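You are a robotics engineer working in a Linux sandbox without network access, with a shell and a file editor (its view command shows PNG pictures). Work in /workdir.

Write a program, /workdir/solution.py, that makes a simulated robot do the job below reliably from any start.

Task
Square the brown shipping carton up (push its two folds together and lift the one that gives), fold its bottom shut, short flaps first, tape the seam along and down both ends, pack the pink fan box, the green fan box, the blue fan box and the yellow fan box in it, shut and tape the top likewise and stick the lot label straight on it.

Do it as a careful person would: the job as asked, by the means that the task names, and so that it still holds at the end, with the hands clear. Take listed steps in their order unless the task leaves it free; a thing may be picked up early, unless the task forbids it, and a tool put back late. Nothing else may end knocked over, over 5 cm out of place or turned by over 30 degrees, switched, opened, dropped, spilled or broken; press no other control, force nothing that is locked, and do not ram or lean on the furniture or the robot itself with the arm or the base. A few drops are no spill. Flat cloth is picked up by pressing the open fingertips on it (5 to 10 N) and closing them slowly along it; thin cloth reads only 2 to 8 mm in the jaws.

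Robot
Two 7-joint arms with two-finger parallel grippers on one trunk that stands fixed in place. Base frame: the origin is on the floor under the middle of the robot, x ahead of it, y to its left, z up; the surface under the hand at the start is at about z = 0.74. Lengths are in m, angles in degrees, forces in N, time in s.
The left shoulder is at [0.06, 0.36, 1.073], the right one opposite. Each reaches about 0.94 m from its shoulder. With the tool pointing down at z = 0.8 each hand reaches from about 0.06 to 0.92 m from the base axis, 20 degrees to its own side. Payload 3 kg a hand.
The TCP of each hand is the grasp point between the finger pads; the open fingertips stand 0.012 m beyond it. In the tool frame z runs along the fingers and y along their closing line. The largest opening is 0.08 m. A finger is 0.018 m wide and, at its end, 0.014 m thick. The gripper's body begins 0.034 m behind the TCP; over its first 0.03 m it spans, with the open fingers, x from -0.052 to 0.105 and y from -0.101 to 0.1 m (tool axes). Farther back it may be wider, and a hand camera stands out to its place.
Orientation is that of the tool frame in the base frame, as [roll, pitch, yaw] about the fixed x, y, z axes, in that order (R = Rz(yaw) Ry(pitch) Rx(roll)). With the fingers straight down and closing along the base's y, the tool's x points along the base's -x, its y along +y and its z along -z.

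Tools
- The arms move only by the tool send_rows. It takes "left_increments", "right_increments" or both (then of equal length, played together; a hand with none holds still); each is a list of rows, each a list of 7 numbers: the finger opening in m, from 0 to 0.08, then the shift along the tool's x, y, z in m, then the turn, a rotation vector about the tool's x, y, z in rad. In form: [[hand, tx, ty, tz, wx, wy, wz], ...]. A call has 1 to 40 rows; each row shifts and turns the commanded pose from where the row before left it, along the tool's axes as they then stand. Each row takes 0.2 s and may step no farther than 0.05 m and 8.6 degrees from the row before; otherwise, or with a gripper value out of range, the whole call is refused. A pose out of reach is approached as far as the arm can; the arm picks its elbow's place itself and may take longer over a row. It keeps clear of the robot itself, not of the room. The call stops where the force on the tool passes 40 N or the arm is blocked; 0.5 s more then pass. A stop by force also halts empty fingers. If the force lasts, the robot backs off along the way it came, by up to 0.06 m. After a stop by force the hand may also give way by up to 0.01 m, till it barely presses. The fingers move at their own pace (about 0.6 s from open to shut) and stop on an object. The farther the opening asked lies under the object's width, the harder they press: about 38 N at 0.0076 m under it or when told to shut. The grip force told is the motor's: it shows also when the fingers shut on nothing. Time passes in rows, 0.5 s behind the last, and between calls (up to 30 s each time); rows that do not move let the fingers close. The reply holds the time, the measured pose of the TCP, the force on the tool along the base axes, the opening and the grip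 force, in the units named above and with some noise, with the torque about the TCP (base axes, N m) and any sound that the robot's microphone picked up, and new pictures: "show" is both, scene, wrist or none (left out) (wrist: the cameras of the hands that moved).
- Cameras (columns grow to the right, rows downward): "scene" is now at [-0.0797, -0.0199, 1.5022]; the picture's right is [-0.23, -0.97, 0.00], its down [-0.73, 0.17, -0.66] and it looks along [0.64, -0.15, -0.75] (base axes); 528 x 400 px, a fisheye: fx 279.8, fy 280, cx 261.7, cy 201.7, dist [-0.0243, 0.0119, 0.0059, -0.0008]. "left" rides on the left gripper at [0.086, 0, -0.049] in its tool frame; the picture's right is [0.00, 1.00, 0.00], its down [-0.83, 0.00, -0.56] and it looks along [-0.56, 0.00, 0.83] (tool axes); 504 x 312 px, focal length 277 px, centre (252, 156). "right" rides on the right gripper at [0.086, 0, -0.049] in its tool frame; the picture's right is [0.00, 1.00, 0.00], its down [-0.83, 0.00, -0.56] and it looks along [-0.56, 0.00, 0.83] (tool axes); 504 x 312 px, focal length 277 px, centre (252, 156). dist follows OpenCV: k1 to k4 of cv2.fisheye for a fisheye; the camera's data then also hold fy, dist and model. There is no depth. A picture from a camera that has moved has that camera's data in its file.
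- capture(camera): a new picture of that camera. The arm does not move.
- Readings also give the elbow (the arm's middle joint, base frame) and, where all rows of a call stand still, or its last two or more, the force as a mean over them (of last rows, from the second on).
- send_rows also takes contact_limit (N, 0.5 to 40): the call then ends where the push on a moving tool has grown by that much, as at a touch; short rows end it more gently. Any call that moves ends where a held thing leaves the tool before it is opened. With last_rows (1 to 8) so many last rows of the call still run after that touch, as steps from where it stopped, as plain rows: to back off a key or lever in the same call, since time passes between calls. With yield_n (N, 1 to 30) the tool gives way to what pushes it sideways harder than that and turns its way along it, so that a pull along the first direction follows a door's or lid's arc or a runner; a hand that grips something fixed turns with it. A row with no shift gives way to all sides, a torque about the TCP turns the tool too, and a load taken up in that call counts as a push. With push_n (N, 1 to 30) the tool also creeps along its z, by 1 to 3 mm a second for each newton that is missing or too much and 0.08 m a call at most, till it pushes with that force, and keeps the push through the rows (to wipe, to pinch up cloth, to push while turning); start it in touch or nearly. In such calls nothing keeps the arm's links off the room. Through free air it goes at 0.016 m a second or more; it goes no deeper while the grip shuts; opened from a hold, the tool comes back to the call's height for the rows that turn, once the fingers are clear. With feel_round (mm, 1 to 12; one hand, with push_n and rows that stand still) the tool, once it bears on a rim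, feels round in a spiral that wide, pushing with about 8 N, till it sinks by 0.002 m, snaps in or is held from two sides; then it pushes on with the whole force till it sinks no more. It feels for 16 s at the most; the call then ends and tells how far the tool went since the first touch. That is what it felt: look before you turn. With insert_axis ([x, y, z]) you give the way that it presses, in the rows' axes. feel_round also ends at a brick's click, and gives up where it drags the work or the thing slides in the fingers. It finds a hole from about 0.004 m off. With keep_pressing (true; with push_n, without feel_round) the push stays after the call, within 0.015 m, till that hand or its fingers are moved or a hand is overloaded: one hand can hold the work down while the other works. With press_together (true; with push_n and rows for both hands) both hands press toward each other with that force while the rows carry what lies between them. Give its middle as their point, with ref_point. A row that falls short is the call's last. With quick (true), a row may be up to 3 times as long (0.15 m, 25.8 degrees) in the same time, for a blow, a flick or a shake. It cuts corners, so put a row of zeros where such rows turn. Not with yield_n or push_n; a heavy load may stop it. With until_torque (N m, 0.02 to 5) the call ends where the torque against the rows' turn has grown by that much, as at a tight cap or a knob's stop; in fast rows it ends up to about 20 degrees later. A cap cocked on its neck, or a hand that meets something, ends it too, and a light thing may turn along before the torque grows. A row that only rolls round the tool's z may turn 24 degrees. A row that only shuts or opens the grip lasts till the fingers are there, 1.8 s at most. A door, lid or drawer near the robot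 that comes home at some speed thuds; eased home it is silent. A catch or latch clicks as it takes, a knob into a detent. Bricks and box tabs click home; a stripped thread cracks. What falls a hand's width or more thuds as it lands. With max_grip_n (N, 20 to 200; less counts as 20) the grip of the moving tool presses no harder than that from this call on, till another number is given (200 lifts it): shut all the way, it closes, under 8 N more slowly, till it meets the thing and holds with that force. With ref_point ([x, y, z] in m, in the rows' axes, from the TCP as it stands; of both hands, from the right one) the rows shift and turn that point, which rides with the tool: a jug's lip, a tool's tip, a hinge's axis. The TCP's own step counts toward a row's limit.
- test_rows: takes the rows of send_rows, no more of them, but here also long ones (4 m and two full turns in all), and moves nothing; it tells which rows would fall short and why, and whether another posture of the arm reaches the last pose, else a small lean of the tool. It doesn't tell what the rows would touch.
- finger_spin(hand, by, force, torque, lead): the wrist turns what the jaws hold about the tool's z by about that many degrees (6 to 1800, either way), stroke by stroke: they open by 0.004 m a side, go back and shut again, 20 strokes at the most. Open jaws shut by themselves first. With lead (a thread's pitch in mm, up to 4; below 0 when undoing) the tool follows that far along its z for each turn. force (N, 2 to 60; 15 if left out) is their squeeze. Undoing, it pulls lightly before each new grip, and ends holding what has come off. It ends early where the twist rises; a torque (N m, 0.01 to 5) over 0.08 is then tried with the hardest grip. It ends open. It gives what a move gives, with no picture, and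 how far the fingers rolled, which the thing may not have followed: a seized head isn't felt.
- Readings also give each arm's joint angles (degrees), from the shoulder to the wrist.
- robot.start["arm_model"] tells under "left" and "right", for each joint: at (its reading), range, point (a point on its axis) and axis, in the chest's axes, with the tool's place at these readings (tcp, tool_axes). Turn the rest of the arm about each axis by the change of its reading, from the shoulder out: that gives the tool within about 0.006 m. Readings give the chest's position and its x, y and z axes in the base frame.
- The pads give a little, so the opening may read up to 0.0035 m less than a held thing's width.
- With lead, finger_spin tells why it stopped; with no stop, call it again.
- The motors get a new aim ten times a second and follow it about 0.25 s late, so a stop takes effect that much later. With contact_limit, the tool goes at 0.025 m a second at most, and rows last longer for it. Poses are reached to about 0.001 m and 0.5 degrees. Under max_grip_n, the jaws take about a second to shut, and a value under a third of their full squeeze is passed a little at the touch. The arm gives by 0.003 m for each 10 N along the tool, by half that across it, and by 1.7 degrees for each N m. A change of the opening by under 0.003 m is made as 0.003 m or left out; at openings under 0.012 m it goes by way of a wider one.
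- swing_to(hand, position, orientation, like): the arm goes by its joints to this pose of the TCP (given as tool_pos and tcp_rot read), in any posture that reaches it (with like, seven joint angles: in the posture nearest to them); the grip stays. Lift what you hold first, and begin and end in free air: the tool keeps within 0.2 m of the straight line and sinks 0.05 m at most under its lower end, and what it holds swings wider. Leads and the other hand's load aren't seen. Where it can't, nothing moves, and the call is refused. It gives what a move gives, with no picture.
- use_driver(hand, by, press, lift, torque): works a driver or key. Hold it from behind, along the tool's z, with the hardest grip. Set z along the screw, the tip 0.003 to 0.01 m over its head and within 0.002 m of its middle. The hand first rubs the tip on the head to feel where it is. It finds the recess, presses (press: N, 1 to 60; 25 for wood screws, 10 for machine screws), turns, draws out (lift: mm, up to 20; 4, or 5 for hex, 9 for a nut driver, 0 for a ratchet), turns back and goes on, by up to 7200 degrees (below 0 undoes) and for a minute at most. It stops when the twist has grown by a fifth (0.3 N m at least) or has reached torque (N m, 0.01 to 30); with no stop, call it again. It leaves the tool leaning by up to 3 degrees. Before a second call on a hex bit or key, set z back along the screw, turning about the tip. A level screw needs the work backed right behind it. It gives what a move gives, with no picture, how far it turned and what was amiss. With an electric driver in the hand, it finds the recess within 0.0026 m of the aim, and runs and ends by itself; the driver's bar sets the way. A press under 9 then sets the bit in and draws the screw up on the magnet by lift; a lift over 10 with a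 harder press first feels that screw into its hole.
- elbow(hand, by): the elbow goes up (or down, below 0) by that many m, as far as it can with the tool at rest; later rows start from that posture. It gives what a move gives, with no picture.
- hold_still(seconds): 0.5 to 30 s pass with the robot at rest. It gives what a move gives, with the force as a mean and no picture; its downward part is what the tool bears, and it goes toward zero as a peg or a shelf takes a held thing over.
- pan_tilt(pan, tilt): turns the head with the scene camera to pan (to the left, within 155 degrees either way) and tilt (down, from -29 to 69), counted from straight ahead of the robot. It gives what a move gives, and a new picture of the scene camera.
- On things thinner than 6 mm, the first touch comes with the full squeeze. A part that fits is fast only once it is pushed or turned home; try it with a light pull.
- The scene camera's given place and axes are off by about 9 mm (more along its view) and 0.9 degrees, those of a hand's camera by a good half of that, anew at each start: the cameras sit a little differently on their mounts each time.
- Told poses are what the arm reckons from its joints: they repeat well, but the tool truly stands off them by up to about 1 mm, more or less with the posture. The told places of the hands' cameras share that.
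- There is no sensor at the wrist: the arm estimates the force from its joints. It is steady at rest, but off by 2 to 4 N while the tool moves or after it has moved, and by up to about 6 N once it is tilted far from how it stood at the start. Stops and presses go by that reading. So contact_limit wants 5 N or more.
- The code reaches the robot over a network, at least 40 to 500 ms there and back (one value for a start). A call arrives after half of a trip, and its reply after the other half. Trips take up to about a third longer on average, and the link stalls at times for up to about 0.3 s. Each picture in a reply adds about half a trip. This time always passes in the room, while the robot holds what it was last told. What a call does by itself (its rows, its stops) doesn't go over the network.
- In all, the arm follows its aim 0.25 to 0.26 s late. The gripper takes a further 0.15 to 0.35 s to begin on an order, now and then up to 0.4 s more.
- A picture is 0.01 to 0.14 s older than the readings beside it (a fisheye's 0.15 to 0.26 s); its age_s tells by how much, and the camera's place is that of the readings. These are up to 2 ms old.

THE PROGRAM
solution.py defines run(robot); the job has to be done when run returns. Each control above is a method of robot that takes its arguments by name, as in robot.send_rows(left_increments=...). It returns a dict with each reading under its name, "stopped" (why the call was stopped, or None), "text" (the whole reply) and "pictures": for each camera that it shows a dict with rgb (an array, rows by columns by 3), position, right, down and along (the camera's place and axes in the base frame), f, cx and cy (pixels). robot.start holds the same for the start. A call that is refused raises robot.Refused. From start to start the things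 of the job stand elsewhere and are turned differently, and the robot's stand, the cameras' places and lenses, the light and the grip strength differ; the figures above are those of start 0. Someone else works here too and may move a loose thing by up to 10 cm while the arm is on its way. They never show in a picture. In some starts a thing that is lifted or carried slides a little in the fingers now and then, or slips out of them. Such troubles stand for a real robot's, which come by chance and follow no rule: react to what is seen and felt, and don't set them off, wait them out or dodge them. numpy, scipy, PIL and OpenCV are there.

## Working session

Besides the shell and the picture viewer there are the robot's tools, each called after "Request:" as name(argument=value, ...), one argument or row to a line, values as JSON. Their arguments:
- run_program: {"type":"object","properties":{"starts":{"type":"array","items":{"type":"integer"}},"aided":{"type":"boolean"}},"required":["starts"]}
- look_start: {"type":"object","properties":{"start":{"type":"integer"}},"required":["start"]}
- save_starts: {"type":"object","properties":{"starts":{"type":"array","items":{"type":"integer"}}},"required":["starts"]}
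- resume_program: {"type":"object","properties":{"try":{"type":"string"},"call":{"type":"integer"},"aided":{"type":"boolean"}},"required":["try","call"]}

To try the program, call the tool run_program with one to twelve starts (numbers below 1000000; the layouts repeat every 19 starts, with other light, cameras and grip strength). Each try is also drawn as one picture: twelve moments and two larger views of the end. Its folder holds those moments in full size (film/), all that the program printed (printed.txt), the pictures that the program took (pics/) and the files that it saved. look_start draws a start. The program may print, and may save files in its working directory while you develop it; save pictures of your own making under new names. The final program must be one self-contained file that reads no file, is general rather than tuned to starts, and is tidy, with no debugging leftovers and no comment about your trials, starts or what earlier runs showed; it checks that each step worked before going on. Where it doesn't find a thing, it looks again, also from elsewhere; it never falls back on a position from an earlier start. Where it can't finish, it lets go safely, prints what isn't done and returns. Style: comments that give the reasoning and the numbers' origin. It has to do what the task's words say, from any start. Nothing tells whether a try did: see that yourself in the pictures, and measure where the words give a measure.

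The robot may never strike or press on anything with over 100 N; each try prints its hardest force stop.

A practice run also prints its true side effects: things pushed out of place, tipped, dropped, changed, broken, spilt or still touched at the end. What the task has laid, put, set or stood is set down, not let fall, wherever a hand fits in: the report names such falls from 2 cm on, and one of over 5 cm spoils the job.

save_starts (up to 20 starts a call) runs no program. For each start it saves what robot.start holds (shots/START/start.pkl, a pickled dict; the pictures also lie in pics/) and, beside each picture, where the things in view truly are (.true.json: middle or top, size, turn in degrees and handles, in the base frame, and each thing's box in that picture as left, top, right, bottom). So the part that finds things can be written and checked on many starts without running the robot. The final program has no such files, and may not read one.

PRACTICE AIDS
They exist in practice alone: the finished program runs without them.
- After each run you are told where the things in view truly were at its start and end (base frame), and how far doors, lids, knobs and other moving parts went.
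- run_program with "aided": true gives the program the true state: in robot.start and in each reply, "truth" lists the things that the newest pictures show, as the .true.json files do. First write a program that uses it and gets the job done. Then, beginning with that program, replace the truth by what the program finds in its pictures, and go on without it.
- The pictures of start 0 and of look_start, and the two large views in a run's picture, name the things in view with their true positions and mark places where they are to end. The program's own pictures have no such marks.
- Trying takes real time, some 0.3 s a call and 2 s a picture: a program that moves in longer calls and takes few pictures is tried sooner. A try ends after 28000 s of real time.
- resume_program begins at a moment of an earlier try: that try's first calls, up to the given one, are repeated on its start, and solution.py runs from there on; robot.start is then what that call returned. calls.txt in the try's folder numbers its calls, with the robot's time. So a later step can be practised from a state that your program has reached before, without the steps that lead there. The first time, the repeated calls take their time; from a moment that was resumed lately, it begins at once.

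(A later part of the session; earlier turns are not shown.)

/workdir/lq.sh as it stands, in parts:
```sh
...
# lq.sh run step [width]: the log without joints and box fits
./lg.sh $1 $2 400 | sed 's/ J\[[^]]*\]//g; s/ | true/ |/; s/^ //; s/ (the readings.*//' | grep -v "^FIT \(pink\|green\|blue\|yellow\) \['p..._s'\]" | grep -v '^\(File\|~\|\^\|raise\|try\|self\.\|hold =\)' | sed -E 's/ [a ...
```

Request:
run_program(
  starts=[155,158,160,165,153,161,170,171,173,175,176,178],
  aided=true,
)

```text
start 155: the program ran to its end; ended at 1669 s after 726 calls; force stops 0; side effects: none; picture: runs/141_start155/film.png
truly, at the start (base frame, m): brown shipping carton middle [0.512, -0.11, 0.742], turned -93.0 degrees; pink fan box middle [0.436, 0.089, 0.759], turned 3.0 degrees; brown shipping carton inside top [0.468, -0.108, 0.828], turned -93.0 degrees; green fan box middle [0.597, 0.103, 0.759], turned -99.0 degrees; blue fan box middle [0.509, 0.209, 0.759], turned 102.0 degrees; yellow fan box middle [0.648, 0.31, 0.759], turned 150.0 degrees; lot label middle [0.684, 0.078, 0.815], turned -84.0 degrees; brown shipping carton back wall middle [0.504, -0.28, 0.752], turned to 178.0 degrees (shut 90.0, open 0.0); brown shipping carton left wall middle [0.514, -0.075, 0.749], turned to 2.0 degrees (shut 90.0, open 0.0); brown shipping carton front bottom flap middle [0.418, -0.106, 0.742], turned to 0.0 degrees (shut 90.0, open 0.0); brown shipping carton back bottom flap middle [0.41, -0.275, 0.752], turned to 0.0 degrees (shut 90.0, open 0.0); brown shipping carton left bottom flap middle [0.424, -0.071, 0.749], turned to 0.0 degrees (shut 90.0, open 0.0); brown shipping carton front top flap middle [0.606, -0.115, 0.742], turned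 to 0.0 degrees (shut 90.0, open 0.0); brown shipping carton left top flap middle [0.604, -0.079, 0.749], turned to 0.0 degrees (shut 90.0, open 0.0); brown shipping carton back top flap middle [0.598, -0.284, 0.752], turned to 0.0 degrees (shut 90.0, open 0.0); label feeder middle [0.71, 0.081, 0.777], turned -84.0 degrees
truly, at the end (base frame, m): brown shipping carton middle [0.549, -0.222, 0.792], turned -102.0 degrees; lot label middle [0.504, -0.227, 0.845], turned 168.0 degrees; brown shipping carton right top flap middle [0.445, -0.283, 0.839], turned to 89.9 degrees (shut 90.0, open 0.0)
truly, parts that move: brown shipping carton back wall turns from 90 (shut) to 0 (open) degrees: 178 at the start, 45.5 to 178 on the way, 92.2 at the end; brown shipping carton left wall turns from 90 (shut) to 0 (open) degrees: 2 at the start, 2 to 134.5 on the way, 87.8 at the end; brown shipping carton front bottom flap turns from 90 (shut) to 0 (open) degrees: 0 at the start, 0 to 90.3 on the way, 90.1 at the end; brown shipping carton back bottom flap turns from 90 (shut) to 0 (open) degrees: 0 at the start, 0 to 90.3 on the way, 90 at the end; brown shipping carton left bottom flap turns from 90 (shut) to 0 (open) degrees: 0 at the start, 0 to 151.3 on the way, 89.8 at the end; brown shipping carton front top flap turns from 90 (shut) to 0 (open) degrees: 0 at the start, -0.7 to 90.3 on the way, 90.2 at the end; brown shipping carton left top flap turns from 90 (shut) to 0 (open) degrees: 0 at the start, -0.1 to 96.2 on the way, 89.9 at the end; brown shipping carton back top flap turns from 90 (shut) to 0 (open) degrees: 0 at the start, -0.4 to 90.3 on the way, 90.2 at the end
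Trying again because a move ended early (stopped in row 33 (right hand): the held thing left the tool; the commanded pose is now the measured one).
all steps done 1668.6

start 158: the program ran to its end; ended at 1689 s after 680 calls; force stops 0; side effects: none; picture: runs/141_start158/film.png
truly, at the start (base frame, m): pink fan box middle [0.647, 0.042, 0.759], turned 21.0 degrees; brown shipping carton inside top [0.636, -0.197, 0.828], turned -61.0 degrees; green fan box middle [0.615, 0.167, 0.759], turned 146.0 degrees; blue fan box middle [0.621, 0.345, 0.759], turned 123.0 degrees; yellow fan box middle [0.858, 0.215, 0.759], turned -4.0 degrees; lot label middle [0.799, 0.079, 0.815], turned -115.0 degrees; brown shipping carton left bottom flap middle [0.579, -0.188, 0.749], turned to 0.0 degrees (shut 90.0, open 0.0); brown shipping carton front bottom flap middle [0.593, -0.221, 0.742], turned to 0.0 degrees (shut 90.0, open 0.0); brown shipping carton left wall middle [0.657, -0.144, 0.749], turned to 2.0 degrees (shut 90.0, open 0.0); brown shipping carton back bottom flap middle [0.676, -0.369, 0.752], turned to 0.0 degrees (shut 90.0, open 0.0); brown shipping carton back wall middle [0.758, -0.323, 0.752], turned to 178.0 degrees (shut 90.0, open 0.0); brown shipping carton left top flap middle [0.736, -0.1, 0.749], turned to 0.0 degrees (shut 90.0, open 0.0); brown shipping carton front top flap middle [0.756, -0.129, 0.742], turned to 0.0 degrees (shut 90.0, open 0.0); brown shipping carton back top flap middle [0.839, -0.277, 0.752], turned to 0.0 degrees (shut 90.0, open 0.0)
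truly, at the end (base frame, m): brown shipping carton middle [0.676, -0.162, 0.792], turned -95.0 degrees; lot label middle [0.635, -0.173, 0.845], turned 175.0 degrees
truly, parts that move: brown shipping carton left bottom flap turns from 90 (shut) to 0 (open) degrees: 0 at the start, 0 to 149.8 on the way, 89.7 at the end; brown shipping carton front bottom flap turns from 90 (shut) to 0 (open) degrees: 0 at the start, 0 to 90.3 on the way, 90.1 at the end; brown shipping carton left wall turns from 90 (shut) to 0 (open) degrees: 2 at the start, 2 to 134.4 on the way, 88.7 at the end; brown shipping carton back bottom flap turns from 90 (shut) to 0 (open) degrees: 0 at the start, 0 to 90.3 on the way, 90 at the end; brown shipping carton back wall turns from 90 (shut) to 0 (open) degrees: 178 at the start, 45.6 to 178 on the way, 91.3 at the end; brown shipping carton left top flap turns from 90 (shut) to 0 (open) degrees: 0 at the start, 0 to 94.8 on the way, 89.9 at the end; brown shipping carton front top flap turns from 90 (shut) to 0 (open) degrees: 0 at the start, 0 to 90.3 on the way, 90.2 at the end; brown shipping carton back top flap turns from 90 (shut) to 0 (open) degrees: 0 at the start, -0.5 to 90.3 on the way, 90.2 at the end
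all steps done 1688.4

start 160: the program ran to its end; ended at 3842 s after 1894 calls; force stops 0; side effects: none; picture: runs/141_start160/film.png
truly, at the start (base frame, m): pink fan box middle [0.654, -0.113, 0.759], turned -179.0 degrees; brown shipping carton inside top [0.594, -0.313, 0.828], turned -75.0 degrees; green fan box middle [0.506, -0.038, 0.759], turned -13.0 degrees; blue fan box middle [0.622, 0.086, 0.759], turned -164.0 degrees; yellow fan box middle [0.821, 0.072, 0.759], turned -160.0 degrees; lot label middle [0.786, -0.105, 0.815], turned -74.0 degrees; brown shipping carton front bottom flap middle [0.546, -0.325, 0.742], turned to 0.0 degrees (shut 90.0, open 0.0); brown shipping carton left bottom flap middle [0.541, -0.29, 0.749], turned to 0.0 degrees (shut 90.0, open 0.0); brown shipping carton back bottom flap middle [0.589, -0.49, 0.752], turned to 0.0 degrees (shut 90.0, open 0.0); brown shipping carton left wall middle [0.628, -0.268, 0.749], turned to 2.0 degrees (shut 90.0, open 0.0); brown shipping carton back wall middle [0.679, -0.466, 0.752], turned to 178.0 degrees (shut 90.0, open 0.0); brown shipping carton left top flap middle [0.715, -0.245, 0.749], turned to 0.0 degrees (shut 90.0, open 0.0); brown shipping carton front top flap middle [0.728, -0.278, 0.742], turned to 0.0 degrees (shut 90.0, open 0.0); brown shipping carton back top flap middle [0.77, -0.443, 0.752], turned to 0.0 degrees (shut 90.0, open 0.0); propeller middle [0.667, 0.765, 0.752], turned -90.0 degrees; red tape gun middle [0.685, -0.677, 0.769], turned -3.0 degrees
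truly, at the end (base frame, m): brown shipping carton middle [0.642, -0.194, 0.792], turned -101.0 degrees; lot label middle [0.786, -0.105, 0.815], turned -74.0 degrees
truly, parts that move: brown shipping carton front bottom flap turns from 90 (shut) to 0 (open) degrees: 0 at the start, 0 to 90.3 on the way, 90.1 at the end; brown shipping carton left bottom flap turns from 90 (shut) to 0 (open) degrees: 0 at the start, 0 to 150.7 on the way, 89.7 at the end; brown shipping carton back bottom flap turns from 90 (shut) to 0 (open) degrees: 0 at the start, 0 to 90.3 on the way, 90 at the end; brown shipping carton left wall turns from 90 (shut) to 0 (open) degrees: 2 at the start, 2 to 135 on the way, 88.3 at the end; brown shipping carton back wall turns from 90 (shut) to 0 (open) degrees: 178 at the start, 45 to 178 on the way, 91.7 at the end; brown shipping carton left top flap turns from 90 (shut) to 0 (open) degrees: 0 at the start, 0 to 93.6 on the way, 90 at the end; brown shipping carton front top flap turns from 90 (shut) to 0 (open) degrees: 0 at the start, -0.4 to 90.3 on the way, 90.3 at the end; brown shipping carton back top flap turns from 90 (shut) to 0 (open) degrees: 0 at the start, -0.2 to 90.3 on the way, 90.3 at the end
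Trying again because a move ended early (stopped in row 6 (right hand): the held thing left the tool; the commanded pose is now the measured one).
Trying again because a move ended early (stopped in row 10 (right hand): the held thing left the tool; the commanded pose is now the measured one).
Trying again because the tape gun has slipped out.
Trying again because the left arm was stopped: stopped (right hand): the held thing left the tool; the commanded pose is now the measured one.
Trying again because the tape gun has slipped out.
Trying again because the tape does not stick.
TROUBLE in 14 tape the top : the tape does not stick

start 165: the program ran to its end; ended at 1354 s after 650 calls; force stops 0; side effects: none; picture: runs/141_start165/film.png
truly, at the start (base frame, m): brown shipping carton middle [0.595, -0.17, 0.742], turned -85.0 degrees; pink fan box middle [0.484, 0.046, 0.759], turned 6.0 degrees; brown shipping carton inside top [0.551, -0.173, 0.828], turned -85.0 degrees; green fan box middle [0.468, 0.144, 0.759], turned -6.0 degrees; blue fan box middle [0.523, 0.286, 0.759], turned -111.0 degrees; yellow fan box middle [0.699, 0.214, 0.759], turned 10.0 degrees; lot label middle [0.683, 0.089, 0.815], turned -79.0 degrees; brown shipping carton left wall middle [0.592, -0.135, 0.749], turned to 2.0 degrees (shut 90.0, open 0.0); brown shipping carton left bottom flap middle [0.502, -0.142, 0.749], turned to 0.0 degrees (shut 90.0, open 0.0); brown shipping carton front bottom flap middle [0.501, -0.178, 0.742], turned to 0.0 degrees (shut 90.0, open 0.0); brown shipping carton left top flap middle [0.682, -0.127, 0.749], turned to 0.0 degrees (shut 90.0, open 0.0); brown shipping carton front top flap middle [0.688, -0.162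, 0.742], turned to 0.0 degrees (shut 90.0, open 0.0); label feeder middle [0.708, 0.094, 0.777], turned -79.0 degrees; brown shipping carton back wall middle [0.609, -0.339, 0.752], turned to 178.0 degrees (shut 90.0, open 0.0); brown shipping carton back bottom flap middle [0.516, -0.347, 0.752], turned to 0.0 degrees (shut 90.0, open 0.0); brown shipping carton back top flap middle [0.703, -0.331, 0.752], turned to 0.0 degrees (shut 90.0, open 0.0)
truly, at the end (base frame, m): brown shipping carton middle [0.579, -0.191, 0.792], turned -97.0 degrees; lot label middle [0.532, -0.192, 0.845], turned 173.0 degrees
truly, parts that move: brown shipping carton left wall turns from 90 (shut) to 0 (open) degrees: 2 at the start, 2 to 133 on the way, 88.6 at the end; brown shipping carton left bottom flap turns from 90 (shut) to 0 (open) degrees: 0 at the start, 0 to 149.3 on the way, 89.8 at the end; brown shipping carton front bottom flap turns from 90 (shut) to 0 (open) degrees: 0 at the start, 0 to 90.3 on the way, 90.1 at the end; brown shipping carton left top flap turns from 90 (shut) to 0 (open) degrees: 0 at the start, 0 to 95.4 on the way, 89.9 at the end; brown shipping carton front top flap turns from 90 (shut) to 0 (open) degrees: 0 at the start, -0.4 to 90.3 on the way, 90.2 at the end; brown shipping carton back wall turns from 90 (shut) to 0 (open) degrees: 178 at the start, 47 to 178 on the way, 91.4 at the end; brown shipping carton back bottom flap turns from 90 (shut) to 0 (open) degrees: 0 at the start, 0 to 90.3 on the way, 90.1 at the end; brown shipping carton back top flap turns from 90 (shut) to 0 (open) degrees: 0 at the start, -0.4 to 90.3 on the way, 90.2 at the end
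all steps done 1353.6

start 153: the program ran to its end; ended at 1344 s after 645 calls; force stops 0; side effects: none; picture: runs/141_start153/film.png
truly, at the start (base frame, m): pink fan box middle [0.398, 0.064, 0.759], turned 102.0 degrees; brown shipping carton inside top [0.417, -0.145, 0.828], turned -88.0 degrees; green fan box middle [0.539, 0.058, 0.759], turned -1.0 degrees; blue fan box middle [0.525, 0.198, 0.759], turned 21.0 degrees; yellow fan box middle [0.72, 0.128, 0.759], turned -143.0 degrees; lot label middle [0.678, -0.048, 0.815], turned -76.0 degrees; brown shipping carton front top flap middle [0.555, -0.141, 0.742], turned to 0.0 degrees (shut 90.0, open 0.0); brown shipping carton left top flap middle [0.55, -0.106, 0.749], turned to 0.0 degrees (shut 90.0, open 0.0); brown shipping carton back top flap middle [0.561, -0.31, 0.752], turned to 0.0 degrees (shut 90.0, open 0.0); brown shipping carton left wall middle [0.461, -0.108, 0.749], turned to 2.0 degrees (shut 90.0, open 0.0); brown shipping carton back wall middle [0.467, -0.313, 0.752], turned to 178.0 degrees (shut 90.0, open 0.0); brown shipping carton front bottom flap middle [0.368, -0.146, 0.742], turned to 0.0 degrees (shut 90.0, open 0.0); brown shipping carton left bottom flap middle [0.371, -0.111, 0.749], turned to 0.0 degrees (shut 90.0, open 0.0); brown shipping carton back bottom flap middle [0.373, -0.316, 0.752], turned to 0.0 degrees (shut 90.0, open 0.0); label feeder middle [0.703, -0.042, 0.777], turned -76.0 degrees; leaflet middle [0.894, -0.254, 0.873], turned -88.0 degrees
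truly, at the end (base frame, m): brown shipping carton middle [0.523, -0.343, 0.792], turned -102.0 degrees; lot label middle [0.477, -0.338, 0.845], turned 168.0 degrees; brown shipping carton right top flap middle [0.421, -0.404, 0.839], turned to 89.9 degrees (shut 90.0, open 0.0); brown shipping carton right wall middle [0.413, -0.447, 0.792], turned to 88.9 degrees (shut 90.0, open 0.0); brown shipping carton back top flap middle [0.395, -0.32, 0.843], turned to 90.2 degrees (shut 90.0, open 0.0); brown shipping carton front top flap middle [0.481, -0.335, 0.843], turned to 90.2 degrees (shut 90.0, open 0.0); red tape gun middle [0.538, -0.584, 0.769], turned 7.0 degrees
truly, parts that move: brown shipping carton front top flap turns from 90 (shut) to 0 (open) degrees: 0 at the start, 0 to 90.3 on the way, 90.2 at the end; brown shipping carton left top flap turns from 90 (shut) to 0 (open) degrees: 0 at the start, 0 to 96.4 on the way, 89.9 at the end; brown shipping carton back top flap turns from 90 (shut) to 0 (open) degrees: 0 at the start, -0.3 to 90.3 on the way, 90.2 at the end; brown shipping carton left wall turns from 90 (shut) to 0 (open) degrees: 2 at the start, 2 to 134.1 on the way, 88.9 at the end; brown shipping carton back wall turns from 90 (shut) to 0 (open) degrees: 178 at the start, 45.9 to 178 on the way, 91.1 at the end; brown shipping carton front bottom flap turns from 90 (shut) to 0 (open) degrees: 0 at the start, 0 to 90.3 on the way, 90.1 at the end; brown shipping carton left bottom flap turns from 90 (shut) to 0 (open) degrees: 0 at the start, 0 to 149.2 on the way, 89.8 at the end; brown shipping carton back bottom flap turns from 90 (shut) to 0 (open) degrees: 0 at the start, 0 to 90.4 on the way, 90 at the end
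all steps done 1344.0

start 161: the program ran to its end; ended at 1781 s after 892 calls; force stops 0; side effects: none; picture: runs/141_start161/film.png
truly, at the start (base frame, m): brown shipping carton middle [0.595, -0.135, 0.742], turned -90.0 degrees; pink fan box middle [0.56, 0.065, 0.759], turned 0.0 degrees; brown shipping carton inside top [0.55, -0.135, 0.828], turned -90.0 degrees; green fan box middle [0.56, 0.143, 0.759], turned 2.0 degrees; blue fan box middle [0.563, 0.295, 0.759], turned -121.0 degrees; yellow fan box middle [0.692, 0.221, 0.759], turned 57.0 degrees; lot label middle [0.745, 0.08, 0.815], turned -90.0 degrees; brown shipping carton back wall middle [0.595, -0.305, 0.752], turned to 178.0 degrees (shut 90.0, open 0.0); brown shipping carton back top flap middle [0.689, -0.305, 0.752], turned to 0.0 degrees (shut 90.0, open 0.0); brown shipping carton back bottom flap middle [0.501, -0.305, 0.752], turned to 0.0 degrees (shut 90.0, open 0.0); brown shipping carton front top flap middle [0.689, -0.135, 0.742], turned to 0.0 degrees (shut 90.0, open 0.0); brown shipping carton left top flap middle [0.685, -0.1, 0.749], turned to 0.0 degrees (shut 90.0, open 0.0); brown shipping carton left wall middle [0.595, -0.1, 0.749], turned to 2.0 degrees (shut 90.0, open 0.0); brown shipping carton front bottom flap middle [0.501, -0.135, 0.742], turned to 0.0 degrees (shut 90.0, open 0.0); brown shipping carton left bottom flap middle [0.505, -0.1, 0.749], turned to 0.0 degrees (shut 90.0, open 0.0); red tape gun middle [0.639, -0.561, 0.769], turned 10.0 degrees
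truly, at the end (base frame, m): brown shipping carton middle [0.631, -0.219, 0.792], turned -98.0 degrees; lot label middle [0.586, -0.222, 0.845], turned 172.0 degrees
truly, parts that move: brown shipping carton back wall turns from 90 (shut) to 0 (open) degrees: 178 at the start, 45 to 178 on the way, 91.3 at the end; brown shipping carton back top flap turns from 90 (shut) to 0 (open) degrees: 0 at the start, -1.2 to 90.3 on the way, 90.2 at the end; brown shipping carton back bottom flap turns from 90 (shut) to 0 (open) degrees: 0 at the start, 0 to 90.4 on the way, 90 at the end; brown shipping carton front top flap turns from 90 (shut) to 0 (open) degrees: 0 at the start, 0 to 90.3 on the way, 90.2 at the end; brown shipping carton left top flap turns from 90 (shut) to 0 (open) degrees: 0 at the start, 0 to 94.6 on the way, 89.9 at the end; brown shipping carton left wall turns from 90 (shut) to 0 (open) degrees: 2 at the start, 2 to 135 on the way, 88.7 at the end; brown shipping carton front bottom flap turns from 90 (shut) to 0 (open) degrees: 0 at the start, 0 to 90.3 on the way, 90.1 at the end; brown shipping carton left bottom flap turns from 90 (shut) to 0 (open) degrees: 0 at the start, 0 to 149.2 on the way, 89.8 at the end
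Trying again because the tape does not stick.
all steps done 1780.5

start 170: the program ran to its end; ended at 1443 s after 698 calls; force stops 0; side effects: none; picture: runs/141_start170/film.png
truly, at the start (base frame, m): brown shipping carton middle [0.631, -0.178, 0.742], turned -60.0 degrees; pink fan box middle [0.566, 0.045, 0.759], turned -25.0 degrees; brown shipping carton inside top [0.592, -0.2, 0.828], turned -60.0 degrees; green fan box middle [0.573, 0.186, 0.759], turned 179.0 degrees; blue fan box middle [0.605, 0.329, 0.759], turned 153.0 degrees; yellow fan box middle [0.815, 0.27, 0.759], turned -42.0 degrees; lot label middle [0.81, 0.062, 0.815], turned -72.0 degrees; brown shipping carton left wall middle [0.613, -0.147, 0.749], turned to 2.0 degrees (shut 90.0, open 0.0); brown shipping carton left top flap middle [0.691, -0.103, 0.749], turned to 0.0 degrees (shut 90.0, open 0.0); brown shipping carton left bottom flap middle [0.535, -0.192, 0.749], turned to 0.0 degrees (shut 90.0, open 0.0); brown shipping carton front top flap middle [0.712, -0.131, 0.742], turned to 0.0 degrees (shut 90.0, open 0.0); brown shipping carton front bottom flap middle [0.549, -0.224, 0.742], turned to 0.0 degrees (shut 90.0, open 0.0); brown shipping carton back wall middle [0.715, -0.325, 0.752], turned to 178.0 degrees (shut 90.0, open 0.0); brown shipping carton back top flap middle [0.796, -0.279, 0.752], turned to 0.0 degrees (shut 90.0, open 0.0); brown shipping carton back bottom flap middle [0.633, -0.372, 0.752], turned to 0.0 degrees (shut 90.0, open 0.0); label feeder middle [0.834, 0.07, 0.777], turned -72.0 degrees
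truly, at the end (base frame, m): brown shipping carton middle [0.68, -0.245, 0.792], turned -96.0 degrees; lot label middle [0.636, -0.246, 0.845], turned 174.0 degrees
truly, parts that move: brown shipping carton left wall turns from 90 (shut) to 0 (open) degrees: 2 at the start, 2 to 133.9 on the way, 88.2 at the end; brown shipping carton left top flap turns from 90 (shut) to 0 (open) degrees: 0 at the start, 0 to 92.4 on the way, 89.9 at the end; brown shipping carton left bottom flap turns from 90 (shut) to 0 (open) degrees: 0 at the start, 0 to 152.2 on the way, 89.8 at the end; brown shipping carton front top flap turns from 90 (shut) to 0 (open) degrees: 0 at the start, 0 to 90.3 on the way, 90.2 at the end; brown shipping carton front bottom flap turns from 90 (shut) to 0 (open) degrees: 0 at the start, 0 to 90.4 on the way, 90.1 at the end; brown shipping carton back wall turns from 90 (shut) to 0 (open) degrees: 178 at the start, 46.1 to 178 on the way, 91.8 at the end; brown shipping carton back top flap turns from 90 (shut) to 0 (open) degrees: 0 at the start, -0.6 to 90.3 on the way, 90.2 at the end; brown shipping carton back bottom flap turns from 90 (shut) to 0 (open) degrees: 0 at the start, 0 to 90.3 on the way, 90.1 at the end
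all steps done 1442.5

start 171: the program ran to its end; ended at 743 s after 409 calls; force stops 0; side effects: none; picture: runs/141_start171/film.png
truly, at the start (base frame, m): pink fan box middle [0.613, -0.118, 0.759], turned -167.0 degrees; brown shipping carton inside top [0.474, -0.298, 0.828], turned -88.0 degrees; green fan box middle [0.51, -0.023, 0.759], turned 9.0 degrees; blue fan box middle [0.646, 0.09, 0.759], turned 178.0 degrees; yellow fan box middle [0.855, 0.087, 0.759], turned -49.0 degrees; lot label middle [0.762, -0.162, 0.815], turned -75.0 degrees; brown shipping carton back wall middle [0.526, -0.466, 0.752], turned to 178.0 degrees (shut 90.0, open 0.0); brown shipping carton back bottom flap middle [0.432, -0.47, 0.752], turned to 0.0 degrees (shut 90.0, open 0.0); brown shipping carton back top flap middle [0.62, -0.462, 0.752], turned to 0.0 degrees (shut 90.0, open 0.0); brown shipping carton left wall middle [0.517, -0.261, 0.749], turned to 2.0 degrees (shut 90.0, open 0.0); brown shipping carton front bottom flap middle [0.425, -0.3, 0.742], turned to 0.0 degrees (shut 90.0, open 0.0); brown shipping carton front top flap middle [0.612, -0.292, 0.742], turned to 0.0 degrees (shut 90.0, open 0.0); brown shipping carton left bottom flap middle [0.427, -0.265, 0.749], turned to 0.0 degrees (shut 90.0, open 0.0); brown shipping carton left top flap middle [0.607, -0.257, 0.749], turned to 0.0 degrees (shut 90.0, open 0.0); label feeder middle [0.787, -0.156, 0.777], turned -75.0 degrees
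truly, at the end (base frame, m): brown shipping carton middle [0.488, -0.162, 0.876], turned -100.0 degrees; pink fan box middle [0.508, 0.228, 0.759], turned -180.0 degrees; green fan box middle [0.48, 0.078, 0.759], turned 90.0 degrees; blue fan box middle [0.659, 0.14, 0.759], turned 180.0 degrees; yellow fan box middle [0.855, 0.087, 0.759], turned -49.0 degrees; lot label middle [0.762, -0.162, 0.815], turned -75.0 degrees; brown shipping carton right wall middle [0.553, -0.298, 0.876], turned to 88.5 degrees (shut 90.0, open 0.0); brown shipping carton right bottom flap middle [0.561, -0.256, 0.923], turned to 90.9 degrees (shut 90.0, open 0.0)
truly, parts that move: brown shipping carton back wall turns from 90 (shut) to 0 (open) degrees: 178 at the start, 45.6 to 178 on the way, 91.5 at the end; brown shipping carton back bottom flap turns from 90 (shut) to 0 (open) degrees: 0 at the start, 0 to 80.1 on the way, 46.6 at the end; brown shipping carton back top flap turns from 90 (shut) to 0 (open) degrees: 0 at the start, 0 to 1.2 on the way, 1.1 at the end; brown shipping carton left wall turns from 90 (shut) to 0 (open) degrees: 2 at the start, 2 to 134.4 on the way, 88.5 at the end; brown shipping carton front bottom flap turns from 90 (shut) to 0 (open) degrees: 0 at the start, 0 to 78.9 on the way, 45.9 at the end; brown shipping carton front top flap turns from 90 (shut) to 0 (open) degrees: 0 at the start, 0 to 1 on the way, 0.8 at the end; brown shipping carton left bottom flap turns from 90 (shut) to 0 (open) degrees: 0 at the start, 0 to 150.5 on the way, 91.6 at the end; brown shipping carton left top flap turns from 90 (shut) to 0 (open) degrees: 0 at the start, 0 to 0 on the way, 0 at the end
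Trying again because the tape gun has slipped out.
Trying again because there is no room for the fingers at the tape gun.
Trying again because there is no room for the fingers at the tape gun.
TROUBLE in 5 tape the bottom : there is no room for the fingers at the tape gun

start 173: the program ran to its end; ended at 1460 s after 703 calls; force stops 0; side effects: pk gun is still touched; picture: runs/141_start173/film.png
truly, at the start (base frame, m): pink fan box middle [0.568, -0.053, 0.759], turned 172.0 degrees; brown shipping carton inside top [0.655, -0.262, 0.828], turned -89.0 degrees; green fan box middle [0.562, 0.035, 0.759], turned -10.0 degrees; blue fan box middle [0.627, 0.206, 0.759], turned -40.0 degrees; yellow fan box middle [0.84, 0.186, 0.759], turned -49.0 degrees; lot label middle [0.775, 0.002, 0.815], turned -65.0 degrees; brown shipping carton left bottom flap middle [0.609, -0.228, 0.749], turned to 0.0 degrees (shut 90.0, open 0.0); brown shipping carton front bottom flap middle [0.606, -0.263, 0.742], turned to 0.0 degrees (shut 90.0, open 0.0); brown shipping carton left wall middle [0.699, -0.226, 0.749], turned to 2.0 degrees (shut 90.0, open 0.0); brown shipping carton back bottom flap middle [0.61, -0.433, 0.752], turned to 0.0 degrees (shut 90.0, open 0.0); label feeder middle [0.799, 0.013, 0.777], turned -65.0 degrees; brown shipping carton back wall middle [0.704, -0.431, 0.752], turned to 178.0 degrees (shut 90.0, open 0.0); brown shipping carton left top flap middle [0.789, -0.224, 0.749], turned to 0.0 degrees (shut 90.0, open 0.0); brown shipping carton front top flap middle [0.794, -0.259, 0.742], turned to 0.0 degrees (shut 90.0, open 0.0); brown shipping carton back top flap middle [0.798, -0.429, 0.752], turned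 to 0.0 degrees (shut 90.0, open 0.0)
truly, at the end (base frame, m): brown shipping carton middle [0.666, -0.18, 0.792], turned -91.0 degrees; lot label middle [0.775, 0.002, 0.815], turned -65.0 degrees; brown shipping carton back wall middle [0.493, -0.182, 0.792], turned to 91.7 degrees (shut 90.0, open 0.0); brown shipping carton back top flap middle [0.536, -0.183, 0.843], turned to 90.3 degrees (shut 90.0, open 0.0); red tape gun middle [0.578, -0.446, 1.163], turned -156.0 degrees; brown shipping carton left top flap middle [0.582, -0.103, 0.839], turned to 90.0 degrees (shut 90.0, open 0.0); brown shipping carton right top flap middle [0.577, -0.26, 0.839], turned to 90.0 degrees (shut 90.0, open 0.0); brown shipping carton front top flap middle [0.623, -0.179, 0.843], turned to 90.3 degrees (shut 90.0, open 0.0); brown shipping carton left wall middle [0.581, -0.059, 0.792], turned to 88.3 degrees (shut 90.0, open 0.0); brown shipping carton right wall middle [0.578, -0.303, 0.792], turned to 88.3 degrees (shut 90.0, open 0.0)
truly, parts that move: brown shipping carton left bottom flap turns from 90 (shut) to 0 (open) degrees: 0 at the start, 0 to 150 on the way, 89.8 at the end; brown shipping carton front bottom flap turns from 90 (shut) to 0 (open) degrees: 0 at the start, 0 to 90.3 on the way, 90.1 at the end; brown shipping carton left wall turns from 90 (shut) to 0 (open) degrees: 2 at the start, 2 to 134.2 on the way, 88.3 at the end; brown shipping carton back bottom flap turns from 90 (shut) to 0 (open) degrees: 0 at the start, 0 to 90.3 on the way, 90 at the end; brown shipping carton back wall turns from 90 (shut) to 0 (open) degrees: 178 at the start, 45.8 to 178 on the way, 91.7 at the end; brown shipping carton left top flap turns from 90 (shut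) to 0 (open) degrees: 0 at the start, 0 to 92.4 on the way, 90 at the end; brown shipping carton front top flap turns from 90 (shut) to 0 (open) degrees: 0 at the start, 0 to 90.3 on the way, 90.3 at the end; brown shipping carton back top flap turns from 90 (shut) to 0 (open) degrees: 0 at the start, 0 to 90.3 on the way, 90.3 at the end
TROUBLE in 14 tape the top : the right arm finds no way to [ 0.71 -0.63  1.3 ]

start 175: the program ran to its end; ended at 1327 s after 629 calls; force stops 0; side effects: none; picture: runs/141_start175/film.png
truly, at the start (base frame, m): brown shipping carton middle [0.545, -0.085, 0.742], turned -90.0 degrees; pink fan box middle [0.51, 0.115, 0.759], turned 0.0 degrees; brown shipping carton inside top [0.5, -0.085, 0.828], turned -90.0 degrees; green fan box middle [0.643, 0.307, 0.759], turned 76.0 degrees; blue fan box middle [0.512, 0.334, 0.759], turned 163.0 degrees; yellow fan box middle [0.744, 0.33, 0.759], turned -110.0 degrees; lot label middle [0.695, 0.13, 0.815], turned -90.0 degrees; brown shipping carton front bottom flap middle [0.451, -0.085, 0.742], turned to 0.0 degrees (shut 90.0, open 0.0); brown shipping carton left bottom flap middle [0.455, -0.05, 0.749], turned to 0.0 degrees (shut 90.0, open 0.0); brown shipping carton left wall middle [0.545, -0.05, 0.749], turned to 2.0 degrees (shut 90.0, open 0.0); brown shipping carton back wall middle [0.545, -0.255, 0.752], turned to 178.0 degrees (shut 90.0, open 0.0); brown shipping carton back bottom flap middle [0.451, -0.255, 0.752], turned to 0.0 degrees (shut 90.0, open 0.0); brown shipping carton front top flap middle [0.639, -0.085, 0.742], turned to 0.0 degrees (shut 90.0, open 0.0); brown shipping carton left top flap middle [0.635, -0.05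, 0.749], turned to 0.0 degrees (shut 90.0, open 0.0); brown shipping carton back top flap middle [0.639, -0.255, 0.752], turned to 0.0 degrees (shut 90.0, open 0.0); label feeder middle [0.721, 0.13, 0.777], turned -90.0 degrees
truly, at the end (base frame, m): brown shipping carton middle [0.583, -0.192, 0.792], turned -96.0 degrees; lot label middle [0.538, -0.198, 0.845], turned 174.0 degrees
truly, parts that move: brown shipping carton front bottom flap turns from 90 (shut) to 0 (open) degrees: 0 at the start, 0 to 90.4 on the way, 90.1 at the end; brown shipping carton left bottom flap turns from 90 (shut) to 0 (open) degrees: 0 at the start, 0 to 152.3 on the way, 89.8 at the end; brown shipping carton left wall turns from 90 (shut) to 0 (open) degrees: 2 at the start, 2 to 133.7 on the way, 88.6 at the end; brown shipping carton back wall turns from 90 (shut) to 0 (open) degrees: 178 at the start, 46.3 to 178 on the way, 91.4 at the end; brown shipping carton back bottom flap turns from 90 (shut) to 0 (open) degrees: 0 at the start, 0 to 90.4 on the way, 90.1 at the end; brown shipping carton front top flap turns from 90 (shut) to 0 (open) degrees: 0 at the start, 0 to 90.3 on the way, 90.2 at the end; brown shipping carton left top flap turns from 90 (shut) to 0 (open) degrees: 0 at the start, 0 to 95.3 on the way, 89.9 at the end; brown shipping carton back top flap turns from 90 (shut) to 0 (open) degrees: 0 at the start, 0 to 90.3 on the way, 90.2 at the end
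all steps done 1327.3

start 176: the program ran to its end; ended at 1677 s after 785 calls; force stops 0; side effects: none; picture: runs/141_start176/film.png
truly, at the start (base frame, m): brown shipping carton middle [0.683, -0.137, 0.742], turned -107.0 degrees; pink fan box middle [0.56, 0.051, 0.759], turned -16.0 degrees; brown shipping carton inside top [0.64, -0.124, 0.828], turned -107.0 degrees; green fan box middle [0.669, 0.16, 0.759], turned 3.0 degrees; blue fan box middle [0.653, 0.298, 0.759], turned -6.0 degrees; yellow fan box middle [0.814, 0.331, 0.759], turned -134.0 degrees; lot label middle [0.814, 0.098, 0.815], turned -79.0 degrees; brown shipping carton back bottom flap middle [0.543, -0.272, 0.752], turned to 0.0 degrees (shut 90.0, open 0.0); brown shipping carton back wall middle [0.632, -0.3, 0.752], turned to 178.0 degrees (shut 90.0, open 0.0); brown shipping carton front bottom flap middle [0.593, -0.109, 0.742], turned to 0.0 degrees (shut 90.0, open 0.0); brown shipping carton left bottom flap middle [0.608, -0.077, 0.749], turned to 0.0 degrees (shut 90.0, open 0.0); brown shipping carton left wall middle [0.693, -0.104, 0.749], turned to 2.0 degrees (shut 90.0, open 0.0); brown shipping carton back top flap middle [0.722, -0.327, 0.752], turned to 0.0 degrees (shut 90.0, open 0.0); brown shipping carton front top flap middle [0.773, -0.165, 0.742], turned to 0.0 degrees (shut 90.0, open 0.0); brown shipping carton left top flap middle [0.779, -0.131, 0.749], turned to 0.0 degrees (shut 90.0, open 0.0)
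truly, at the end (base frame, m): brown shipping carton middle [0.68, -0.195, 0.792], turned -97.0 degrees; lot label middle [0.638, -0.197, 0.845], turned 173.0 degrees
truly, parts that move: brown shipping carton back bottom flap turns from 90 (shut) to 0 (open) degrees: 0 at the start, 0 to 90.3 on the way, 90 at the end; brown shipping carton back wall turns from 90 (shut) to 0 (open) degrees: 178 at the start, 47.3 to 178 on the way, 91.9 at the end; brown shipping carton front bottom flap turns from 90 (shut) to 0 (open) degrees: 0 at the start, 0 to 90.3 on the way, 90.1 at the end; brown shipping carton left bottom flap turns from 90 (shut) to 0 (open) degrees: 0 at the start, 0 to 150.2 on the way, 89.8 at the end; brown shipping carton left wall turns from 90 (shut) to 0 (open) degrees: 2 at the start, 2 to 132.7 on the way, 88.1 at the end; brown shipping carton back top flap turns from 90 (shut) to 0 (open) degrees: 0 at the start, -0.5 to 90.3 on the way, 90.2 at the end; brown shipping carton front top flap turns from 90 (shut) to 0 (open) degrees: 0 at the start, 0 to 90.3 on the way, 90.2 at the end; brown shipping carton left top flap turns from 90 (shut) to 0 (open) degrees: 0 at the start, 0 to 92.2 on the way, 89.9 at the end
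Trying again because a move ended early (stopped in row 10 (right hand): the held thing left the tool; the commanded pose is now the measured one).
all steps done 1677.0

start 178: the program ran to its end; ended at 2519 s after 1058 calls; force stops 0; side effects: none; picture: runs/141_start178/film.png
truly, at the start (base frame, m): brown shipping carton middle [0.562, -0.307, 0.742], turned -83.0 degrees; pink fan box middle [0.53, -0.119, 0.759], turned 0.0 degrees; brown shipping carton inside top [0.517, -0.312, 0.828], turned -83.0 degrees; green fan box middle [0.544, 0.019, 0.759], turned -157.0 degrees; blue fan box middle [0.561, 0.169, 0.759], turned -159.0 degrees; yellow fan box middle [0.765, 0.082, 0.759], turned -47.0 degrees; lot label middle [0.745, -0.101, 0.815], turned -64.0 degrees; brown shipping carton back wall middle [0.582, -0.476, 0.752], turned to 178.0 degrees (shut 90.0, open 0.0); brown shipping carton left wall middle [0.558, -0.272, 0.749], turned to 2.0 degrees (shut 90.0, open 0.0); brown shipping carton front top flap middle [0.655, -0.296, 0.742], turned to 0.0 degrees (shut 90.0, open 0.0); brown shipping carton back top flap middle [0.675, -0.465, 0.752], turned to 0.0 degrees (shut 90.0, open 0.0); brown shipping carton left top flap middle [0.647, -0.261, 0.749], turned to 0.0 degrees (shut 90.0, open 0.0); brown shipping carton front bottom flap middle [0.469, -0.318, 0.742], turned to 0.0 degrees (shut 90.0, open 0.0); brown shipping carton left bottom flap middle [0.468, -0.282, 0.749], turned to 0.0 degrees (shut 90.0, open 0.0); brown shipping carton back bottom flap middle [0.488, -0.486, 0.752], turned to 0.0 degrees (shut 90.0, open 0.0); red tape gun middle [0.603, -0.674, 0.769], turned 7.0 degrees
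truly, at the end (base frame, m): brown shipping carton middle [0.577, 0.017, 0.792], turned -108.0 degrees; lot label middle [0.531, 0.025, 0.845], turned 162.0 degrees; brown shipping carton left top flap middle [0.519, 0.116, 0.839], turned to 89.9 degrees (shut 90.0, open 0.0); brown shipping carton left wall middle [0.531, 0.157, 0.792], turned to 88.3 degrees (shut 90.0, open 0.0)
truly, parts that move: brown shipping carton back wall turns from 90 (shut) to 0 (open) degrees: 178 at the start, 45.7 to 178 on the way, 91.7 at the end; brown shipping carton left wall turns from 90 (shut) to 0 (open) degrees: 2 at the start, 2 to 134.3 on the way, 88.3 at the end; brown shipping carton front top flap turns from 90 (shut) to 0 (open) degrees: 0 at the start, 0 to 90.3 on the way, 90.1 at the end; brown shipping carton back top flap turns from 90 (shut) to 0 (open) degrees: 0 at the start, 0 to 90.3 on the way, 90.1 at the end; brown shipping carton left top flap turns from 90 (shut) to 0 (open) degrees: 0 at the start, 0 to 94.3 on the way, 89.9 at the end; brown shipping carton front bottom flap turns from 90 (shut) to 0 (open) degrees: 0 at the start, 0 to 90.4 on the way, 90.1 at the end; brown shipping carton left bottom flap turns from 90 (shut) to 0 (open) degrees: 0 at the start, 0 to 152 on the way, 89.8 at the end; brown shipping carton back bottom flap turns from 90 (shut) to 0 (open) degrees: 0 at the start, 0 to 90.4 on the way, 90 at the end
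Trying again because the pictures of the table do not agree.
all steps done 2518.9
```

```bash
cd /workdir && tail -22 runs/141_start173/log.txt | sed 's/(the readings.*//' | cut -c1-250; echo; grep -n "FALLEN\|LETGO\|DRAW\|RIGHT\|MAKEWAY" runs/141_start171/log.txt | cut -c1-250; grep -B9 -m1 LETGO runs/141_start171/log.txt | cut -c1-200
```

```text
  1440.9 send_ tape_from_right>start_strip:2361 R [ 0.58  -0.231  1.124] F[ 1 -2 -2] o0.023 J[   3   -1   18  112  -22   76 -151]   
  1441.7 send_ tape_from_right>start_strip:2361 R [ 0.58  -0.231  1.12 ] F[ 0 -2 -3] o0.023 J[   3   -1   18  112  -22   75 -151]   
  1442.5 send_ tape_from_right>start_strip:2361 R [ 0.58  -0.232  1.117] F[-1 -2 -4] o0.023 J[   2   -1   18  113  -22   75 -151]   
LETGO <run_path>.Trouble: the tape does not stick ['tape:2412', 'tape_from_right:2388', 'start_strip:2365']
  1444.7 send_ attempt>let_go:1744 L [ 0.569 -0.122  0.882] F[2 3 1] o0.054 J[  65   37  -22  117    2  -10 -161]   
  1446.5 send_ let_go>withdraw_gun:2313 R [ 0.58  -0.232  1.118] F[-1  0 -5] o0.023 J[   2   -1   18  113  -21   75 -151]  G21 
  1448.1 send_ rise>glide:1701 R [ 0.58  -0.235  1.3  ] F[-1  1 -5] o0.022 J[   3    0   18   85  -20  100 -159]   
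  1450.7 send_ withdraw_gun>release_carton:2346 L [ 0.439 -0.119  0.936] F[4 4 0] o0.054 J[ 104   26  -50  136    4   -9 -152]   
  1452.1 send_ release_carton>glide:1701 L [ 0.406 -0.163  0.911] F[2 3 0] o0.080 J[  55   20    1  129   -6    4 -175]   
  1452.9 send_ return_gun>carry:1724 R [ 0.58  -0.235  1.3  ] F[-1  2 -4] o0.022 J[   3    0   18   85  -20  100 -159]   
  1456.5 send_ return_gun>carry:1728 R [ 0.64  -0.421  1.296] F[ 0  1 -7] o0.022 J[  -3   38    3   26  -13  135 -113]    SHORT right hand out of reach, approached as far as the arm can row 11 (row 11: the arm is stretched; short by 0.014 m and 5.0 d
  REFUSED swing_to the robot refused a call (it found no way there; nothing moved)
  REFUSED swing_to the robot refused a call (it found no way there; nothing moved)
  REFUSED swing_to the robot refused a call (it found no way there; nothing moved)
  REFUSED swing_to the robot refused a call (it found no way there; nothing moved)
  REFUSED swing_to the robot refused a call (it found no way there; nothing moved)
  REFUSED swing_to the robot refused a call (it found no way there; nothing moved)
  REFUSED swing_to the robot refused a call (it found no way there; nothing moved)
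  REFUSED swing_to the robot refused a call (it found no way there; nothing moved)
  REFUSED swing_to the robot refused a call (it found no way there; nothing moved)
  REFUSED swing_to the robot refused a call (it found no way there; nothing moved)
TROUBLE the right arm finds no way to [ 0.71 -0.63  1.3 ]

219:LETGO <run_path>.Dropped: the tape gun has slipped out ['tape:2403', 'pick_gun:2220']
267:FALLEN ['p052_scene'] [ 0.785 -0.782  0.76 ] handle [ 0.695 -0.804  0.749] z [-0.1  -0.09  0.99] | true [0.74, -0.712, 0.769] [[0.649, -0.741, 0.769]] 7.0 0
268:DRAW right [ 0.702 -0.846  0.754] [ 0.34  0.01 -0.94] [-0.    0.07  0.  ]
311:FALLEN ['p064_scene'] [ 0.78  -0.78   0.766] handle [ 0.694 -0.745  0.768] z [ 0.   -0.05  1.  ] | true [0.74, -0.712, 0.769] [[0.649, -0.741, 0.769]] 7.0 0
312:LETGO <run_path>.Trouble: there is no room for the fingers at the tape gun ['tape:2397', 'recover_gun:2265', 'free_gun:2246']
354:FALLEN ['p079_scene'] [ 0.78  -0.778  0.769] handle [ 0.694 -0.743  0.769] z [-0.03 -0.08  1.  ] | true [0.74, -0.712, 0.769] [[0.649, -0.741, 0.769]] 7.0 0
355:LETGO <run_path>.Trouble: there is no room for the fingers at the tape gun ['tape:2397', 'recover_gun:2265', 'free_gun:2246']
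397:FALLEN ['p094_scene'] [ 0.781 -0.781  0.767] handle [ 0.695 -0.743  0.767] z [0.02 0.04 1.  ] | true [0.74, -0.712, 0.769] [[0.649, -0.741, 0.769]] 7.0 0
398:LETGO <run_path>.Trouble: there is no room for the fingers at the tape gun ['tape:2397', 'recover_gun:2265', 'free_gun:2246']
FIT gun ['p044_r', 'p045_s'] [ 0.7405 -0.713   7.2922] m0.89 n228 | true [0.74, -0.712, 0.769] 7.0 0 
  386.3 send_ pick_gun>sight_gun:2186 R [ 0.618 -0.745  0.816] F[-2 -1  0] o0.050 J[-32  42  -3  96   3  42 -44]   
FIT gun ['p046_r', 'p047_s'] [ 0.7405 -0.7125  7.7053] m0.83 n115 | true [0.74, -0.712, 0.769] 7.0 0 
  389.1 send_ pick_gun>take_gun:2198 R [ 0.618 -0.745  0.769] F[0 0 3] o0.050 J[-32  47  -2  94   3  38 -44]   
  391.9 send_ pick_gun>take_gun:2199 R [ 0.618 -0.745  0.769] F[-1 -1  3] o0.022 J[-32  47  -2  94   3  38 -44]  G16 
  399.1 send_ pick_gun>take_gun:2201 R [ 0.799 -0.722  1.003] F[-1 -3 -3] o0.022 J[-31  48   5  62  11  54 -41]   
  400.8 send_ pick_gun>take_gun:2202 R [ 0.799 -0.722  1.003] F[-1 -2 -2] o0.022 J[-31  48   5  62  11  54 -41]  G27 
  402.1 send_ pick_gun>take_gun:2203 R [ 0.8   -0.722  1.055] F[-2 -2  3] o0.009 J[-31  47   4  56  10  61 -40]   STOP stopped in row 4 (right hand): the held thing left the tool; the commanded pose i
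  404.4 send_ pick_gun>take_gun:2206 R [ 0.8   -0.722  1.054] F[-2 -1  2] o0.050 J[-31  47   4  56  10  61 -40]  G0 
LETGO <run_path>.Dropped: the tape gun has slipped out ['tape:2403', 'pick_gun:2220']
```

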